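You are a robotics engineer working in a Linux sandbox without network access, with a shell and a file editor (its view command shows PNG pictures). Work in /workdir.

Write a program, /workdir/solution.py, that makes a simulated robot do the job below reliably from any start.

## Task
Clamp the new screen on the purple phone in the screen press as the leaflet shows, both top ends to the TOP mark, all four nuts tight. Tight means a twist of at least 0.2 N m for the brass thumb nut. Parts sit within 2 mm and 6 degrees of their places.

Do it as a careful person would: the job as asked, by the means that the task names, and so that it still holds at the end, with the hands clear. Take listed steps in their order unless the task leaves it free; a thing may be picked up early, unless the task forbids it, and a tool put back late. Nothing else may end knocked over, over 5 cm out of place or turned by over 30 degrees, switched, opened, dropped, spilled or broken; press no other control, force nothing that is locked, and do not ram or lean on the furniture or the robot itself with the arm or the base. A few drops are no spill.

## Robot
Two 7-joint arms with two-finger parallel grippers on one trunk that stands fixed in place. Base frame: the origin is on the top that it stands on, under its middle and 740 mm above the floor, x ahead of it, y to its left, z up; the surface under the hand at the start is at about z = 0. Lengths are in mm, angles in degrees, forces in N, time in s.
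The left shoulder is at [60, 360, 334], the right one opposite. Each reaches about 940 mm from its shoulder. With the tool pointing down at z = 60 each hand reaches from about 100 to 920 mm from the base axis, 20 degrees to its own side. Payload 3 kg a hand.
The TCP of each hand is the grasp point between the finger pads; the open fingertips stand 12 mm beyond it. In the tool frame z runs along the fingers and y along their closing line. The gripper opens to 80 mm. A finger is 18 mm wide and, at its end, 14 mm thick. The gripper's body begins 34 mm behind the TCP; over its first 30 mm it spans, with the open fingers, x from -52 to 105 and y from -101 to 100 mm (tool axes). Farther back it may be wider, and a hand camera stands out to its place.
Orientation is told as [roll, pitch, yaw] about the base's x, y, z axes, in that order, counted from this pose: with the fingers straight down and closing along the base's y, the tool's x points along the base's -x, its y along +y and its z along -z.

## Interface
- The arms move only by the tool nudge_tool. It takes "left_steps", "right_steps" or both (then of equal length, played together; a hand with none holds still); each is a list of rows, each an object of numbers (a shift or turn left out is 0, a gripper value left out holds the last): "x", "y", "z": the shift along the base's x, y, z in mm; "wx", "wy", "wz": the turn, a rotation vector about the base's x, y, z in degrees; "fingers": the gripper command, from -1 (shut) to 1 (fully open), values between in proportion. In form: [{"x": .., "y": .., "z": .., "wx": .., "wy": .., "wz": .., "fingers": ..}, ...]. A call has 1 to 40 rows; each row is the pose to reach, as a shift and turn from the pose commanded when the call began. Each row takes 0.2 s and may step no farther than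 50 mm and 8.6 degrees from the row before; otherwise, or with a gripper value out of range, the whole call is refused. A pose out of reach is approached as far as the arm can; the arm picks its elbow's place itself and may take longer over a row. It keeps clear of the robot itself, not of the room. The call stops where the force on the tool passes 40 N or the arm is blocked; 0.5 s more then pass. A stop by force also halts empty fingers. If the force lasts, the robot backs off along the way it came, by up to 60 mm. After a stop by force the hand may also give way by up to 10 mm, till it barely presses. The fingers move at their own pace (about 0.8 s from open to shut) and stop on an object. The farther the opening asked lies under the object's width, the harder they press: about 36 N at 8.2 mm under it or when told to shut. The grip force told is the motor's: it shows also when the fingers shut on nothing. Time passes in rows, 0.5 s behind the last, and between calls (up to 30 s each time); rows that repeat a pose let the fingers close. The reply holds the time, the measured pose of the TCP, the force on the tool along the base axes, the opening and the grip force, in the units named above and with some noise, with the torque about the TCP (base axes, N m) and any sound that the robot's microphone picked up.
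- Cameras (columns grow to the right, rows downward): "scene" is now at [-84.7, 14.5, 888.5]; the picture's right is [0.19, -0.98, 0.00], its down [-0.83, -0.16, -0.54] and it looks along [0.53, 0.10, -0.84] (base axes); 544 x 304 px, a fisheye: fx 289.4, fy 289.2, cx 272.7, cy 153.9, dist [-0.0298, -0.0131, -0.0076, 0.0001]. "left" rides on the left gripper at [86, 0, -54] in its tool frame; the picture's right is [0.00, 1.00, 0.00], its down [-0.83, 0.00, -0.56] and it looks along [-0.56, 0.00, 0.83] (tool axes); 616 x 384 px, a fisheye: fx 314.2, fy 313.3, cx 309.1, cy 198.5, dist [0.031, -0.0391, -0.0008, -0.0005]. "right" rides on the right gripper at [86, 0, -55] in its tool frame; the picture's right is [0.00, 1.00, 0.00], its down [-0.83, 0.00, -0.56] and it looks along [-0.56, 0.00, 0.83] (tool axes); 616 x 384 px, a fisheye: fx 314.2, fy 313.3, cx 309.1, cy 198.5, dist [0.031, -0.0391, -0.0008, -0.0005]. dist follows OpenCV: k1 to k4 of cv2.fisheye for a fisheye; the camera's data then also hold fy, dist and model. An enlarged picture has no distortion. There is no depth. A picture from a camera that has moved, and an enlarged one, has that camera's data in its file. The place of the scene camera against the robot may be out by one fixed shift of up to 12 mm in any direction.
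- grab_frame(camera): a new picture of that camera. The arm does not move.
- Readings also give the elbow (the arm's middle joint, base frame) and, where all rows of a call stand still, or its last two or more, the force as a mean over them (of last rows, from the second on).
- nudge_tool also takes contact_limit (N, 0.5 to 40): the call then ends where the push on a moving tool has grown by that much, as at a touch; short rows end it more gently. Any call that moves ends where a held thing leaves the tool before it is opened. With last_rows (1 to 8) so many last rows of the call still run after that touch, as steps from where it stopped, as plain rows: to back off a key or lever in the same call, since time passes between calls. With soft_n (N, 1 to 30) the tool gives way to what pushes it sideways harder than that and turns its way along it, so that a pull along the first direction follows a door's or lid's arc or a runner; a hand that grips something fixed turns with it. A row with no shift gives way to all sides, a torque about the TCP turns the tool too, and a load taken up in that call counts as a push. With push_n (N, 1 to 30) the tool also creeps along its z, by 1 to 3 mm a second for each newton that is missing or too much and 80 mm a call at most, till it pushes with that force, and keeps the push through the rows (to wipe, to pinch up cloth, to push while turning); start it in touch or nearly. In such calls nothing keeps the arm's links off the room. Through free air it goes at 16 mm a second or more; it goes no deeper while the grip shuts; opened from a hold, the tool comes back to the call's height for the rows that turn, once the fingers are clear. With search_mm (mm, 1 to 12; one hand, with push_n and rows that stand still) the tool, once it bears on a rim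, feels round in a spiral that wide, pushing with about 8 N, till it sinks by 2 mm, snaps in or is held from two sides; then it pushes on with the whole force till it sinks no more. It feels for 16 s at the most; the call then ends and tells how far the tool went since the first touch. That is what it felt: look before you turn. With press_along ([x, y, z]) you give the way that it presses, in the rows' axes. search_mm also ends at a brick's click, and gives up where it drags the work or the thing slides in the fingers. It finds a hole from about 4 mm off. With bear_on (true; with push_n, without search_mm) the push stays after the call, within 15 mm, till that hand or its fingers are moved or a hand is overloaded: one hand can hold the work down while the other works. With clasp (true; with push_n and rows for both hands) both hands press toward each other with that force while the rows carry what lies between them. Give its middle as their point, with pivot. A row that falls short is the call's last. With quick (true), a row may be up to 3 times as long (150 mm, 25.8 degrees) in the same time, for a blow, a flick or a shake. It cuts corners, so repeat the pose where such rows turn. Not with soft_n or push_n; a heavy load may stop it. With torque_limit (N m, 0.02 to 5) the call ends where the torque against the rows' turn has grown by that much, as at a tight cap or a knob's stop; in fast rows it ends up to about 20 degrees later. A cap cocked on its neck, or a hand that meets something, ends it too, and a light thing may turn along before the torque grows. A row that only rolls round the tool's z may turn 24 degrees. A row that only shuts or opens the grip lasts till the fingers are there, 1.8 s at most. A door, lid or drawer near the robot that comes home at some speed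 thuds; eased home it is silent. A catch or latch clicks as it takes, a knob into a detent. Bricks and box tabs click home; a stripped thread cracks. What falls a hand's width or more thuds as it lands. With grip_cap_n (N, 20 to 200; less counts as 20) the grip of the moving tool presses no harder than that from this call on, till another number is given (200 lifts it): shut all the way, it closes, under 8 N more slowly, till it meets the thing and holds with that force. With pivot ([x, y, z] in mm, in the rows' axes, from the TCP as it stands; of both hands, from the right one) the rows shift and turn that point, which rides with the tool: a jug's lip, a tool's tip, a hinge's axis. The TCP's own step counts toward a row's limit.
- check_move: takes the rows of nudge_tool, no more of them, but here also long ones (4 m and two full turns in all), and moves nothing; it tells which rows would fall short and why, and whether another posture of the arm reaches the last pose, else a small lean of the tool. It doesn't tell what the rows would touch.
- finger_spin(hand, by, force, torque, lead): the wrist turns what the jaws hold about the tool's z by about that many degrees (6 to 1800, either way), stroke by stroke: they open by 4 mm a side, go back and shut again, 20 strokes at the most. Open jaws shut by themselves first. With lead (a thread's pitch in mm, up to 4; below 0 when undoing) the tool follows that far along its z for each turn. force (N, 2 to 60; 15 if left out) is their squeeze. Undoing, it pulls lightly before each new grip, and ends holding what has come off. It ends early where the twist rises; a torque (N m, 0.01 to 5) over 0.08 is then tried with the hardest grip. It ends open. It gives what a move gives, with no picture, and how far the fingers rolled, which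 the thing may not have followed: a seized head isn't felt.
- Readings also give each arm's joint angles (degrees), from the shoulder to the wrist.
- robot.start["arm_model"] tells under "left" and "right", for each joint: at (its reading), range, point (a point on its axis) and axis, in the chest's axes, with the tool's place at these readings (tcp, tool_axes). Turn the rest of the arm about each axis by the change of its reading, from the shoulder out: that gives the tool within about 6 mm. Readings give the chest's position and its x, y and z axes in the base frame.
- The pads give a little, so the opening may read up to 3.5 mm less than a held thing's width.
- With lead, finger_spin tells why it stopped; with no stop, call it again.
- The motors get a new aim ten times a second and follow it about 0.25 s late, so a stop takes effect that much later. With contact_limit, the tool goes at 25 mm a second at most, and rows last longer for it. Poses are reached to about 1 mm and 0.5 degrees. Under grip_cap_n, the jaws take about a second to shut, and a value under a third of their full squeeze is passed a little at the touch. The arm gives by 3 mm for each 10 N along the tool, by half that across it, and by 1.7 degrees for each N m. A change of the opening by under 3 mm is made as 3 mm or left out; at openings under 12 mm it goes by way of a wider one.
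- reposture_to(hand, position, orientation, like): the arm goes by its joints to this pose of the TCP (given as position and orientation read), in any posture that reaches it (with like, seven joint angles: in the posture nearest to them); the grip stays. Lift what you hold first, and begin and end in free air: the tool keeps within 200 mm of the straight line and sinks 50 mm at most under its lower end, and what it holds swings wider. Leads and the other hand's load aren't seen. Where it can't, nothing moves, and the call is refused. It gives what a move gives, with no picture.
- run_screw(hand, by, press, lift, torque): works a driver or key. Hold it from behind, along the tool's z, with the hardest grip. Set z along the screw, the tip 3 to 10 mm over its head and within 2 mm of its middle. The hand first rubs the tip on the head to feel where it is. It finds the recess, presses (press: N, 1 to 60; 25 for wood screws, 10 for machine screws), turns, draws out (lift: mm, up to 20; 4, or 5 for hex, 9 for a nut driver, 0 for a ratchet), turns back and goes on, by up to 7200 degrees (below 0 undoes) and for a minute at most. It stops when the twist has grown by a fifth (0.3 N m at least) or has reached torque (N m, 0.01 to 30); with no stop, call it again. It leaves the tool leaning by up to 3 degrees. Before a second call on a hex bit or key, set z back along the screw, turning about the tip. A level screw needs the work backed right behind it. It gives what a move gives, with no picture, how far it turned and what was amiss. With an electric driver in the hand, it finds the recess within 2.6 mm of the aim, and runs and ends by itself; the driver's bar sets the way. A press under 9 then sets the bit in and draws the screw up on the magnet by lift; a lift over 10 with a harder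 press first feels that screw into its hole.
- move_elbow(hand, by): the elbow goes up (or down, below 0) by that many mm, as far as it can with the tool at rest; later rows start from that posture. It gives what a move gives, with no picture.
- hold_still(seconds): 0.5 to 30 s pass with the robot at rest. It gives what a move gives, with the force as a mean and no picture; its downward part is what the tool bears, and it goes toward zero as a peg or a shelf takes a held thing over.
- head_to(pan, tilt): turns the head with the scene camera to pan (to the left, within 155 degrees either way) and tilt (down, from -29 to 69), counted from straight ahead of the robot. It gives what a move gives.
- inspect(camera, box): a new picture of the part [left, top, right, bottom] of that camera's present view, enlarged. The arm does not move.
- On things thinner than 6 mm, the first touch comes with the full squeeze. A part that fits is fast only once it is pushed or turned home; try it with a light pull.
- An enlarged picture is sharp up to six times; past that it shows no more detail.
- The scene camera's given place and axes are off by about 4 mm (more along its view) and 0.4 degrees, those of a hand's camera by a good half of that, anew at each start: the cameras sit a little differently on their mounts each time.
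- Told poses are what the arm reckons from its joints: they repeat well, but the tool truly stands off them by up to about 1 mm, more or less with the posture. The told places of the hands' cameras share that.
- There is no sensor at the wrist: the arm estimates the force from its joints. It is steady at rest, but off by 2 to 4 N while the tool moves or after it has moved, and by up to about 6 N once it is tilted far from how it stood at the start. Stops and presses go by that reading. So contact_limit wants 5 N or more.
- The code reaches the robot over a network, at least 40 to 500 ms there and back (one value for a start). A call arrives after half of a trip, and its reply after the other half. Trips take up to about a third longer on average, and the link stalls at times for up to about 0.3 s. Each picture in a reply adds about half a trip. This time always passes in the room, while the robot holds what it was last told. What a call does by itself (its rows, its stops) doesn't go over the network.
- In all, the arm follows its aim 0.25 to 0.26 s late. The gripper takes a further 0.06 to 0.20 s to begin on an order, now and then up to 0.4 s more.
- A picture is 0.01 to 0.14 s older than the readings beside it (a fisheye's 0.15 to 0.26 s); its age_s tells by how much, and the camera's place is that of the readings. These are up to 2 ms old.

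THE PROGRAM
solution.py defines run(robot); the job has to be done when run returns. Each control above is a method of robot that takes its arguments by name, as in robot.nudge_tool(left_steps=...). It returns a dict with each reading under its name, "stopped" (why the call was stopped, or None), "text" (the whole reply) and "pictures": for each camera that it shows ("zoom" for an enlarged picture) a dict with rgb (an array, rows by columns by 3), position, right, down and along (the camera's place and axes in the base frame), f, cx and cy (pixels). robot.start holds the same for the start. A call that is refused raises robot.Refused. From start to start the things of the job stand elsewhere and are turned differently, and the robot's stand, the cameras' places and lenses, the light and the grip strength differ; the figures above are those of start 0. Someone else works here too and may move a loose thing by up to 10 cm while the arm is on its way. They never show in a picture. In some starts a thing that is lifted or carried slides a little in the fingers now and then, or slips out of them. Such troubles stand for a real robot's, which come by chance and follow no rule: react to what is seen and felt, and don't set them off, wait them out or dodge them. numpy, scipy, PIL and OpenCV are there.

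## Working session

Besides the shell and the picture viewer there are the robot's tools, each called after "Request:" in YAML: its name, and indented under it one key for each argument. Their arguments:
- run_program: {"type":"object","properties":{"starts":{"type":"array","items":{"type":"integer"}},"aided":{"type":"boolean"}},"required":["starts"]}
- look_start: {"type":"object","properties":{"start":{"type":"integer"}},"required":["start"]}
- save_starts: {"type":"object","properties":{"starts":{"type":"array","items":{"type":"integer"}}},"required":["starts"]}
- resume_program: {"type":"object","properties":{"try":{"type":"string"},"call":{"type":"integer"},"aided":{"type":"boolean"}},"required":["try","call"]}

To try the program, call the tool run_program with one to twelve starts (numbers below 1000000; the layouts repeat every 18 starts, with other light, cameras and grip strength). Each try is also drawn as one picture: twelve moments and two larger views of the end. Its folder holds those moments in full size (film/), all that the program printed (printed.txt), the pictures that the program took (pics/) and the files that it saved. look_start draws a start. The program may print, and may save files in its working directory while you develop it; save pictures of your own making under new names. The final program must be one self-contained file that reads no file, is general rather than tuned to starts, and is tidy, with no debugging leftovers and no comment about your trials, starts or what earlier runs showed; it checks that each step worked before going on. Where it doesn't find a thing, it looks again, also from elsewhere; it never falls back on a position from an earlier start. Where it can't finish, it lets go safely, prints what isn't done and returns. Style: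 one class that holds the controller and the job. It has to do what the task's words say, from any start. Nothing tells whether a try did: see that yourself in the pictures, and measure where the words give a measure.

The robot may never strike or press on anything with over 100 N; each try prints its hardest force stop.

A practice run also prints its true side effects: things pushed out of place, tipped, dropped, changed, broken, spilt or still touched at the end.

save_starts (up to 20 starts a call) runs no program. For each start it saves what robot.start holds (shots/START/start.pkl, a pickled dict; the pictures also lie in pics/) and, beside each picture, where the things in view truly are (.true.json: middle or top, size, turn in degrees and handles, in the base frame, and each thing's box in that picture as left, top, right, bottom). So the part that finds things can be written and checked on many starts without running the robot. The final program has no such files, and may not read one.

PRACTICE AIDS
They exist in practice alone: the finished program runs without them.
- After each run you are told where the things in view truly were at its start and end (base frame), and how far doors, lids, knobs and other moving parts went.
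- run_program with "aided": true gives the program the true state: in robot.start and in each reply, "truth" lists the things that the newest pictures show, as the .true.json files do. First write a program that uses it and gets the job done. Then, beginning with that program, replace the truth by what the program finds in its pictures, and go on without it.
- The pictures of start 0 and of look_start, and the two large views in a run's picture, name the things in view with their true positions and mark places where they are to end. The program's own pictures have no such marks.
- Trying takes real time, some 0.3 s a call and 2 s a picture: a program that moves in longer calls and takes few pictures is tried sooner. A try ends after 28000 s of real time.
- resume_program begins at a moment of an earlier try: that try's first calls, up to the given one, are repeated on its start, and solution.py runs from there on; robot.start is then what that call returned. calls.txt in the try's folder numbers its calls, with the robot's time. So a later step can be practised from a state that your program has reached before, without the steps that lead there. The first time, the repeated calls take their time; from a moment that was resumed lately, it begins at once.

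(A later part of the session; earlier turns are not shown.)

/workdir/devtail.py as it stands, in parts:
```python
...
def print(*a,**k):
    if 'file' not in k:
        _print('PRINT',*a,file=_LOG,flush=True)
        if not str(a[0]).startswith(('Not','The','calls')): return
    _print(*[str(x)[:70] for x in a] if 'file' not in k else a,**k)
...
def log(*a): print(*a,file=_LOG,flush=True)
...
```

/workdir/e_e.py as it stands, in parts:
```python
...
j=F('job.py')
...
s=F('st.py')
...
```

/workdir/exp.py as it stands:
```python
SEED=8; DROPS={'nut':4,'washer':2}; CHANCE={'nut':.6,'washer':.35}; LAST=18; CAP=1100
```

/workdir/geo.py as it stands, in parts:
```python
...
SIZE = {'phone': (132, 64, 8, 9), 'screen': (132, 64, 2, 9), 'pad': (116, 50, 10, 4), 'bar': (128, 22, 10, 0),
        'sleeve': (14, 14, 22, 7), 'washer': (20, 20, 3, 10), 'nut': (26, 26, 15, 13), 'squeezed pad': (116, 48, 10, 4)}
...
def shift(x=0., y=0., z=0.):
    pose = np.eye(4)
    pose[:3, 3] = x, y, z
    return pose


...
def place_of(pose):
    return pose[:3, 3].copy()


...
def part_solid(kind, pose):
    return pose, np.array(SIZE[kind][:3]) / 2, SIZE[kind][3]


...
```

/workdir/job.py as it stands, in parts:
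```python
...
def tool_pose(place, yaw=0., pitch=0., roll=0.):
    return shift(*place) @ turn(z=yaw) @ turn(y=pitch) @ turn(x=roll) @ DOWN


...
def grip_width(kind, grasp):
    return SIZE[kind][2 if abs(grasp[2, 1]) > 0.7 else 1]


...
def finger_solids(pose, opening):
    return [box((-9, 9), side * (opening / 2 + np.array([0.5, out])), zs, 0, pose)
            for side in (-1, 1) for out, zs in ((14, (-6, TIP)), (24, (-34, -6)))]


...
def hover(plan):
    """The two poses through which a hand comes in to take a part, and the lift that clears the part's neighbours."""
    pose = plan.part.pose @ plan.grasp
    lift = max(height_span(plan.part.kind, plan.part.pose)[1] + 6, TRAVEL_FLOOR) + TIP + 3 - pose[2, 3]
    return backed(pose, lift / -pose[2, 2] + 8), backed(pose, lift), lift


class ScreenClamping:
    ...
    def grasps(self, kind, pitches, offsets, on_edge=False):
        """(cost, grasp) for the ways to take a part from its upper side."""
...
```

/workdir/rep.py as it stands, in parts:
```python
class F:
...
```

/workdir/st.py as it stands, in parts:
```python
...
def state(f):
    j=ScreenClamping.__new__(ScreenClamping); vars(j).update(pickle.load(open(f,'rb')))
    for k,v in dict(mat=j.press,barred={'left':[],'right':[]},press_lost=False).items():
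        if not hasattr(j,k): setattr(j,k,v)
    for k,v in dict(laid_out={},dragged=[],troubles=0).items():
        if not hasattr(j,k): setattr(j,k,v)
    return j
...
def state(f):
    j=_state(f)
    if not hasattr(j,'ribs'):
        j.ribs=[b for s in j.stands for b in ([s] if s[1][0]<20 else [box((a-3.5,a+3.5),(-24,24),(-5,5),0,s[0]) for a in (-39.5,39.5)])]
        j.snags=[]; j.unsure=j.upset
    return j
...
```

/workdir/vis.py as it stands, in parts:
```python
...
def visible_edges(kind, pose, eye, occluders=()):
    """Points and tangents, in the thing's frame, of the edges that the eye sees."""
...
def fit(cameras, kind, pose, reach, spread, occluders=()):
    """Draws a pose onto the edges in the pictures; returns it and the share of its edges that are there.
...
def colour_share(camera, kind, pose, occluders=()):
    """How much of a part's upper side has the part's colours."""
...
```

```bash
cd /workdir && sed -n '1195,1226p' runs/029_start9/log.txt | cut -c1-200; grep -h "PLAN True nut direct" runs/02[5-9]_start*/log.txt | grep -v "lean \[-\? \?0\. \+-\?0\.\]$" | grep -v "lean \[ *-\?0\. *-\?0\. *\]$" | wc -l
```

```text
FELT d[ 0.15 -0.02  0.9 ] r[-0.1  -0.1   0.23]
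   #789 t1314 nudge_tool l  p[358.4, -214.9, 18.6] o[0.3, 6.3, -179.6] F[1.3, -0.1, 1.4] w33.6 g0 el[215, 127, 503] q7=-99 q4=104 q3=10
   #790 t1317 nudge_tool l  p[355.2, -214.9, 95.6] o[0.3, 6.3, -179.6] F[2.3, 0.0, -0.4] w33.6 g0 el[201, 155, 546] q7=-101 q4=107 q3=13
   #792 t1322 nudge_tool l  p[446.6, 285.0, 247.2] o[-0.1, -1.0, -23.4] F[1.6, -1.5, -1.1] w33.6 g0 el[32, 386, 658] q7=-9 q4=154 q3=-10
   #793 t1324 nudge_tool l  p[459.8, 360.2, 270.0] o[0.0, -0.1, -0.1] F[2.5, -1.4, -1.3] w33.6 g0 el[23, 386, 658] q7=4 q4=151 q3=-12
   #794 t1327 nudge_tool l  p[369.8, 364.9, 629.7] o[0.0, -0.1, -0.1] F[1.5, -0.3, -0.2] w33.6 g0 el[-56, 394, 638] q7=4 q4=108 q3=-7
   #795 t1330 nudge_tool r  p[459.7, -359.3, 269.6] o[0.1, 0.0, 0.1] F[0.1, 0.3, 0.5] w80.0 g0 el[25, -418, 654] q7=10 q4=151 q3=-26
   #797 t1332 nudge_tool r  p[358.7, -215.3, 110.6] o[0.1, -0.1, 0.1] F[0.8, -1.0, 0.6] w80.0 g0 el[106, -348, 657] q7=29 q4=168 q3=-13
   #798 inspect {'camera': 'right', 'box': [200, 65, 420, 285]}
  fit in_order nut 0.72 d[ 0.2  -0.01 -0.29] r[-0.    0.06  0.07]
  fit in_order nut 0.89 d[ 0.04  0.   -0.08] r[-0.01  0.03  0.  ]
STOCK 0.1s 
     nut [ 358.54 -215.51   16.  ] yaw 0.4 tilt 90.0 0.99 TRUE [359.0, -215.0, 15.0] yaw 90.0 tilt 90
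PLAN True nut direct right cost 5.47 pick [ 361.57 -215.49   19.36] yaw 0.4 lean [-0.32 42.  ] put [263.48 -25.62  60.53] yaw -149.7 lean [-24.18  41.46]
   #802 t1336 nudge_tool r  p[382.5, -215.2, 42.3] o[0.3, 41.7, 0.8] F[0.1, 0.3, -1.5] w32.5 g0 el[242, -254, 584] q7=1 q4=134 q3=-17
   #803 inspect {'camera': 'right', 'box': [218, 160, 399, 341]}
  fit sight_again nut 0.89 d[ 1.22  0.03 -2.13] r[ 0. -0.  0.]
  fit sight_again nut 0.95 d[0.03 0.02 0.  ] r[ 0.   -0.02  0.05]
   #804 t1340 nudge_tool r {'contact_limit': 8} p[361.8, -215.2, 19.9] o[-0.1, 42.0, 0.5] F[0.6, -1.1, -1.3] w32.5 g0 el[248, -247, 576] q7=-0 q4=137 q3=-15
FELT d[0.23 0.26 0.54] r[-0.07 -0.    0.14]
   #805 t1342 nudge_tool r {'grip_cap_n': 200} p[361.7, -215.2, 19.8] o[-0.2, 42.0, 0.5] F[0.7, -0.7, -1.5] w23.5 g28 el[248, -247, 576] q7=-0 q4=137 q3=-15
   #806 t1344 nudge_tool r  p[361.4, -215.6, 60.0] o[-0.2, 42.0, 0.5] F[-0.3, -0.5, -3.5] w23.5 g28 el[223, -265, 601] q7=2 q4=139 q3=-17
   #808 t1349 nudge_tool r  p[383.0, -26.1, 134.8] o[37.1, -28.6, 145.8] F[0.6, -0.2, -2.2] w23.5 g28 el[244, -232, 572] q7=-117 q4=110 q3=11
   #809 t1353 nudge_tool r  p[264.0, -25.8, 82.4] o[0.1, -48.0, -150.1] F[0.9, -0.5, -1.7] w23.5 g28 el[237, -230, 576] q7=-161 q4=125 q3=24
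   #810 inspect {'camera': 'right', 'box': [117, 0, 501, 384]}
   #811 inspect {'camera': 'right', 'box': [221, 207, 397, 384]}
  fit sight_in_hand nut 0.91 d[0.79 0.3  0.34] r[-0.01 -0.07  0.16]
INHAND nut d[0.   0.31 0.87] r[-0.01 -0.07  0.16] now [ 0.2   0.07 -4.06] yaw 0.4 tilt 47.9
  fit sight_press press 0.80 d[ 0.16  0.19 -0.25] r[-0.02  0.02 -0.01]
PRESS d[ 0.16  0.19 -0.25] r[-0.02  0.02 -0.01]
  fit check_washer washer 0.90 d[ 0.06 -0.48  0.29] r[-0.  0. -0.]
   #812 t1355 nudge_tool r  p[263.7, -24.7, 81.4] o[0.1, -48.0, -150.1] F[0.8, -1.0, -1.5] w23.5 g28 el[238, -230, 575] q7=-161 q4=125 q3=24
57
```

```bash
cd /workdir && cat > t62.py <<'E'
import glob,re,numpy as np
for f in sorted(glob.glob('runs/02[0-9]_start*/log.txt')):
    L=open(f).read().split('\n')
    for i,l in enumerate(L):
        if l.startswith('PLAN True nut direct'):
            lean=np.array(list(map(float,l.rsplit('lean [',1)[1].strip(']').split())))
            if np.linalg.norm(lean)>10:
                out=[]
                for m in L[i+1:i+60]:
                    if m.startswith(('INHAND','FELT','SEAT','PRINT','TESTDROP')): out.append(re.sub(r'\s+',' ',m)[:60])
                    if m.startswith(('SEAT','PRINT')): break
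                print(f.split('/')[1],i+1,'lean %.0f'%np.linalg.norm(lean),' | '.join(out[1:]))
E
python t62.py
```

```text
025_start0 944 lean 40 
025_start0 993 lean 72 PRINT-ish TESTDROP nut
025_start0 1232 lean 72 INHAND nut d[0.1 0.24 2.15] r[-0. -0.27 -0.02] now [ 0.33 0. | FELT d[0.04 0.37 0.08] r[ 0.13 -0.02 -0.15] | SEAT nut d[-0.51 -0.07 5.54] r[-0.07 -0.31 0.04]
025_start1 847 lean 56 PRINT-ish TESTDROP nut
025_start1 988 lean 40 INHAND nut d[ 0. 0.39 -0.19] r[ 0. -0. -0.03] now [ 0.02 0.4 | FELT d[-0.76 -0.64 -0.62] r[-0.02 0.12 0.02] | SEAT nut d[-0.14 0.15 6.54] r[ 0.55 0.41 -0.01]
025_start10 1198 lean 72 INHAND nut d[ 0. -0.33 1.5 ] r[-0. 0.03 -0.33] now [ 0.2 0.0 | FELT d[ 0.27 0.29 -0.28] r[-0.1 -0.25 0.21] | SEAT nut d[-0.22 -0. 5.96] r[-0.54 -0.32 0.02]
025_start2 748 lean 40 INHAND nut d[ 0. 2.02 -1.79] r[ 0. -2.27 -0.19] now [ 0.09 1 | FELT d[-0.08 -0.07 -0.86] r[ 0.08 -0.07 -0.04] | SEAT nut d[0.07 0.08 6.34] r[ 0.29 0.32 -0.01]
025_start2 888 lean 60 INHAND nut d[0. 0.08 0.92] r[0. 0.02 0.13] now [-0.22 0.26 - | FELT d[ 0.01 -0.33 0.4 ] r[ 0.1 0.1 -0.12] | SEAT nut d[ 0.47 -0.71 6.67] r[-0.25 -0.65 0. ]
025_start4 1012 lean 56 
025_start4 1020 lean 56 
025_start4 1028 lean 56 
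025_start4 1036 lean 55 
025_start4 1044 lean 56 
025_start4 1052 lean 56 
025_start4 1060 lean 56 
025_start4 1068 lean 56 
025_start4 1076 lean 56 
025_start4 1084 lean 56 
025_start4 1092 lean 56 
025_start4 1100 lean 56 
025_start4 1108 lean 56 
025_start4 1116 lean 56 
025_start4 1124 lean 56 
025_start4 1132 lean 56 
025_start4 1140 lean 55 
025_start4 1148 lean 56 
025_start4 1156 lean 56 
025_start4 1164 lean 56 
025_start4 1172 lean 56 
025_start4 1180 lean 56 
025_start4 1188 lean 55 
025_start4 1196 lean 56 
025_start4 1204 lean 55 
025_start6 1450 lean 69 INHAND nut d[0. 0.82 3.49] r[-0. 0.94 -0.68] now [-0.55 0.49 | FELT d[ 0.33 -0.18 0.52] r[0.06 0.25 0.1 ] | SEAT nut d[-0.56 0.3 5.34] r[-0.38 0.11 -0. ]
025_start7 846 lean 72 INHAND nut d[ 0. -0.67 1.73] r[0.01 0.08 0.53] now [-0.02 -0 | FELT d[0.32 0.62 0.28] r[-0.03 -0.1 -0.1 ] | SEAT nut d[-0.45 0.08 5.85] r[-0.11 -0.57 0.03]
025_start7 957 lean 40 INHAND nut d[-1.77 -0.77 1.6 ] r[ 0.03 -0.16 -0.69] now [-0. | FELT d[-0.45 -0.18 -0.21] r[-0.13 -0.14 -0.31] | SEAT nut d[-0.27 0.15 6.75] r[-0.38 0.22 0.02]
027_start0 635 lean 40 
027_start0 647 lean 40 PRINT-ish TESTDROP nut
027_start0 926 lean 72 INHAND nut d[ 0. -0.1 1.8] r[-0. -0.03 -0.23] now [-0.29 -0. | FELT d[-0.53 0.01 0.1 ] r[ 0.12 -0.08 0.19] | SEAT nut d[-0.18 -0.13 6.14] r[-0.59 -0.7 0.01]
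027_start0 962 lean 72 INHAND nut d[ 0.5 -0.79 0.1 ] r[-0.01 -0.04 -0.5 ] now [ 0.5 | FELT d[-0.55 -0.01 0.7 ] r[0.13 0.13 0.04] | SEAT nut d[-0.21 0.69 5.83] r[-0.19 -0.02 -0. ]
027_start10 650 lean 72 PRINT-ish TESTDROP nut
027_start10 904 lean 44 INHAND nut d[ 0. -0.62 1.05] r[-0.03 -0.09 0.65] now [ 0.61  | FELT d[-0.23 0.14 0.71] r[ 0.28 -0.12 -0.01] | SEAT nut d[0.3 0.16 5.99] r[ 0.05 0.26 -0. ]
027_start4 944 lean 72 INHAND nut d[ 0. 0.44 -0.19] r[-0.01 -0.14 -0.8 ] now [ 0.39 | FELT d[-0.12 -0.19 0.32] r[ 0.04 -0.11 0.03] | SEAT nut d[0.23 0.09 6.39] r[-0.49 -0.68 -0.02]
027_start6 803 lean 72 PRINT-ish TESTDROP nut
029_start1 1012 lean 40 PRINT-ish TESTDROP nut
029_start1 1049 lean 52 PRINT-ish TESTDROP nut
029_start1 1089 lean 52 INHAND nut d[-0. 0.04 0.11] r[ 0. -0. -0.15] now [ 0.28 0.39 | FELT d[ 0.43 0.06 -0.29] r[ 0.21 -0.08 0.21] | SEAT nut d[-0.13 0.25 7.1 ] r[0.2 0.6 0. ]
029_start4 1050 lean 72 INHAND nut d[ 0. 0.63 -0.09] r[-0.01 -0.21 -0.75] now [-0.47 | PRINT a washer is not to be seen on its stud
029_start4 1090 lean 72 INHAND nut d[-0. 0.1 -0.77] r[-0.01 -0.14 -0.61] now [-0.29  | FELT d[-0.39 0.05 0.26] r[-0.35 -0.01 -0.08] | SEAT nut d[-0.21 -0.14 6.14] r[-0.61 -0.6 -0.01]
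029_start6 1017 lean 48 PRINT-ish TESTDROP nut
029_start6 1101 lean 44 INHAND nut d[-0. 0.09 0.34] r[-0. -0.04 0.1 ] now [ 0.17 0.5 | FELT d[-0.35 -0.29 0.34] r[0.14 0.18 0.23] | SEAT nut d[0.12 0.11 6.23] r[-0.09 0.38 -0.02]
029_start6 1144 lean 72 INHAND nut d[0. 0.92 1.81] r[-0. -0.12 -0.36] now [-0.33 0.4 | PRINT a washer is not to be seen on its stud
029_start6 1185 lean 72 INHAND nut d[0. 0.64 2.13] r[-0.01 -0.1 -0.62] now [-0.42 0. | FELT d[ 0.18 -0.26 -0.22] r[-0.16 -0.01 0.05] | SEAT nut d[-0.37 0.35 5.53] r[-0.49 0.05 0.02]
029_start9 1208 lean 48 INHAND nut d[0. 0.31 0.87] r[-0.01 -0.07 0.16] now [ 0.2 0.0 | FELT d[0.15 0.46 0.33] r[-0.14 -0.03 -0.01] | SEAT nut None
029_start9 1419 lean 72 INHAND nut d[0. 0.67 0.31] r[ 0.01 -0.03 0.52] now [ 0.04 0. | PRINT a washer is not to be seen on its stud
029_start9 1459 lean 72 INHAND nut d[0. 0.28 0.04] r[ 0. -0.01 0.28] now [-0.2 0.33  | FELT d[ 0.02 -0.43 0.14] r[ 0.02 -0. 0.25] | SEAT nut d[-0.47 0.12 6.03] r[ 0.24 -0.78 0.01]
029_start9 1599 lean 60 INHAND nut d[ 0. -0.63 2.35] r[ 0. -1.43 0.05] now [-0.24 -0 | PRINT a washer is not to be seen on its stud
```

```bash
cd /workdir && cat > e_n.py <<'E'
from rep import F
v=F('vis.py'); j=F('job.py')
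v('''def match_edges(''','''def shown_share(camera, kind, pose, occluders):
    """How much of a thing's outline the occluders leave to be seen."""
    eye = place_of(camera.pose)
    return len(visible_edges(kind, pose, eye, occluders)[0]) / len(visible_edges(kind, pose, eye)[0])


def match_edges(''')
v('''    pose, score = best
    shown = len(visible_edges(kind, pose, eye, occluders)[0]) / len(visible_edges(kind, pose, eye)[0])
    return pose, score * min(1, 0.25 + shown)
''','''    pose, score = best
    return pose, score * min(1, 0.25 + shown_share(camera, kind, pose, occluders))
''')
j('''        if fit([camera], kind, pose, 1.5, (1, 1, .3, .1, .1, .3), hiding)[1] < 0.45:
''','''        if fit([camera], kind, pose, 1.5, (1, 1, .3, .1, .1, .3), hiding)[1] < 0.45 < shown_share(camera, kind, pose, hiding):
''')
j('''                if score * min(1, 0.3 + colour_share(camera, 'washer', pose, hiding)) < 0.4:
''','''                score *= min(1, 0.3 + colour_share(camera, 'washer', pose, hiding))
                if score < 0.4 and shown_share(camera, 'washer', pose, hiding) > 0.5:
''')
j('''found.append((strain ** 2 + away + np.hypot(pitch, roll) / 30 + 4 * blocked, pose))''','''found.append((strain ** 2 + strain ** 6 + away + np.hypot(pitch, roll) / 30 + 4 * blocked, pose))''')
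E
cat rep.py; python e_n.py; git -C /workdir status 2>/dev/null | head -1; diff bak3/job.py job.py; diff bak3/vis.py vis.py; cat t35.py; cat build.py
```

```text
class F:
    def __init__(s,n): s.n=n; s.s=open(n).read()
    def __call__(s,a,b,n=1):
        assert s.s.count(a)==n,(s.s.count(a),a); s.s=s.s.replace(a,b); s.w()
    def between(s,a,b,new):
        assert s.s.count(a)==1,(s.s.count(a),a)
        i=s.s.index(a); j=s.s.index(b,i+1) if b else len(s.s); s.s=s.s[:i]+new+s.s[j:]; s.w()
    def w(s): open(s.n,'w').write(s.s)
554c554
<                 found.append((strain ** 2 + away + np.hypot(pitch, roll) / 30 + 4 * blocked, pose))
---
>                 found.append((strain ** 2 + strain ** 6 + away + np.hypot(pitch, roll) / 30 + 4 * blocked, pose))
783c783
<         if fit([camera], kind, pose, 1.5, (1, 1, .3, .1, .1, .3), hiding)[1] < 0.45:
---
>         if fit([camera], kind, pose, 1.5, (1, 1, .3, .1, .1, .3), hiding)[1] < 0.45 < shown_share(camera, kind, pose, hiding):
934c934,935
<                 if score * min(1, 0.3 + colour_share(camera, 'washer', pose, hiding)) < 0.4:
---
>                 score *= min(1, 0.3 + colour_share(camera, 'washer', pose, hiding))
>                 if score < 0.4 and shown_share(camera, 'washer', pose, hiding) > 0.5:
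156a157,162
> def shown_share(camera, kind, pose, occluders):
>     """How much of a thing's outline the occluders leave to be seen."""
>     eye = place_of(camera.pose)
>     return len(visible_edges(kind, pose, eye, occluders)[0]) / len(visible_edges(kind, pose, eye)[0])
> 
> 
341,342c347
<     shown = len(visible_edges(kind, pose, eye, occluders)[0]) / len(visible_edges(kind, pose, eye)[0])
<     return pose, score * min(1, 0.25 + shown)
---
>     return pose, score * min(1, 0.25 + shown_share(camera, kind, pose, occluders))
from t23 import *
import sys
def setup(run,st,call):
    j=state('%s/state_%d.pkl'%(run,st))
    L=open(run+'/log.txt').read().split('\n')
    i=[k for k,l in enumerate(L) if l.startswith('   #%d inspect'%call)][0]
    hand=re.search(r"'camera': '(\w+)'",L[i]).group(1)
    l=[l for l in L[:i] if ' p[' in l][-1]
    p,o=[eval(x) for x in re.search(r'p(\[.*?\]) o(\[.*?\])',l).groups()]
    w=float(re.search(r' w([\d.]+)',l).group(1))
    j.hand=hand; j.reading={hand+'_position':p,hand+'_orientation':o,hand+'_grip_width':w}
    c=cam(pic_of(run,call)); c=posed(c,c.pose@j.mount_error[hand])
    return j,c
if __name__=='__main__':
    run='runs/022_start14'
    ims=[]
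    for call in (74,77,91):
        j,c=setup(run,68,call); part=j.held; j.held=None; j.forget(part)
        occ=j.occluders(True)
        place=np.array([265,43,30.])
        for off in ((0,0,0),(0,50,0)):
            fl=j.floors('screen',True,place+off)
            pose,score=find_part(c,'screen',place+off,27,-90+np.arange(-30,31,5),fl,occ)
            print(call,fl,desc(pose),score)
        pose=shift(270,77,29)@turn(z=-90)@turn(y=3)
        pose,score=fit([c],'screen',pose,3,NEAR,occ); print('   from truth',desc(pose),score,colour_share(c,'screen',pose,occ))
        ims.append(draw(c,[('screen',pose)],occ))
    cv2.imwrite('v/a.png',np.hstack([cv2.resize(i,(600,600)) for i in ims]))
import sys
def body(f): return ''.join(l for l in open(f) if not l.startswith(('from geo import','from vis import')))
s=open('geo.py').read().rstrip()+'\n\n\n'+body('vis.py').rstrip()+'\n\n\n'+body('job.py')
for f in sys.argv[1:]: s+='\n\n'+open(f).read()
open('solution.py','w').write(s)
compile(s,'solution.py','exec'); print(len(s.splitlines()),'lines')
```

```bash
cd /workdir && cat > t63.py <<'E'
from t35 import *
import glob
from job import *
# shown share at each sight_again / check_washer in run 029 (geometry only, from logged poses)
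mount=None
j=state('runs/029_start1/'+sorted(glob.glob1('runs/029_start1','state_*.pkl'),key=lambda s:int(s[6:-4]))[3])
for kind in ('phone','screen','pad','sleeve','bar','washer','nut'):
    out=[]
    for pitch in (0,15,-15,25,-25):
        for cost,g in list(j.grasps(kind,(pitch,),(0,)))[:1]:
            part=SimpleNamespace(kind=kind,pose=shift(400,0,10+SIZE[kind][2]/2))
            above,near,_=hover(SimpleNamespace(part=part,grasp=g))
            cam_=SimpleNamespace(pose=near@j.mount['right'])
            out.append('%d:%.2f'%(pitch,shown_share(cam_,kind,part.pose,finger_solids(near,grip_width(kind,g)+7))))
    print(kind,out)
# washer under a held nut
for pitch in (0,40,-40,48,-48,72,-72):
    tool=tool_pose((400,0,50+6.3+9+15+8),0,pitch); w=shift(400,0,50)
    nut=shift(400,0,59+6.3+15)
    print(pitch,'%.2f'%shown_share(SimpleNamespace(pose=tool@j.mount['right']),'washer',w,finger_solids(tool,23.5)+[part_solid('nut',nut)]),end='; ')
E
python t63.py
```

```text
phone ['0:1.00', '15:1.00', '-15:1.00', '25:1.00', '-25:1.00']
screen ['0:1.00', '15:1.00', '-15:1.00', '25:1.00', '-25:1.00']
pad ['0:1.00', '15:1.00', '-15:1.00', '25:1.00', '-25:1.00']
sleeve ['0:1.00', '15:1.00', '-15:1.00', '25:1.00', '-25:1.00']
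bar ['0:1.00', '15:1.00', '-15:1.00', '25:1.00', '-25:1.00']
washer ['0:1.00', '15:1.00', '-15:1.00', '25:1.00', '-25:1.00']
nut ['0:1.00', '15:1.00', '-15:1.00', '25:1.00', '-25:1.00']
0 1.00; 40 0.20; -40 1.00; 48 0.00; -48 1.00; 72 0.00; -72 1.00; /workdir/t63.py:6: DeprecationWarning: glob.glob1 is deprecated and will be removed in Python 3.15. Use glob.glob and pass a directory to its root_dir argument instead.
  j=state('runs/029_start1/'+sorted(glob.glob1('runs/029_start1','state_*.pkl'),key=lambda s:int(s[6:-4]))[3])
```

```bash
cd /workdir && : > exp.py && python build.py devtail.py exp.py && OMP_NUM_THREADS=1 timeout 500 python fake.py 1 0.1 3 2>&1 | tail -3; mkdir -p bak4 && cp job.py vis.py geo.py bak4/; python -c "print([18*(k+11)+l for k,l in enumerate([0,2,5,10,11,13,14,15,16,1,3,9])])"
```

```text
1993 lines
3 {'check': 115, 'nudge': 221, 'direct': 17, 'repose': 9} {'q3': 46, 'q5': 36, 'ely': 450, 'post': -99, 'wz': -221} 53s {}
[198, 218, 239, 262, 281, 301, 320, 339, 358, 361, 381, 405]
```

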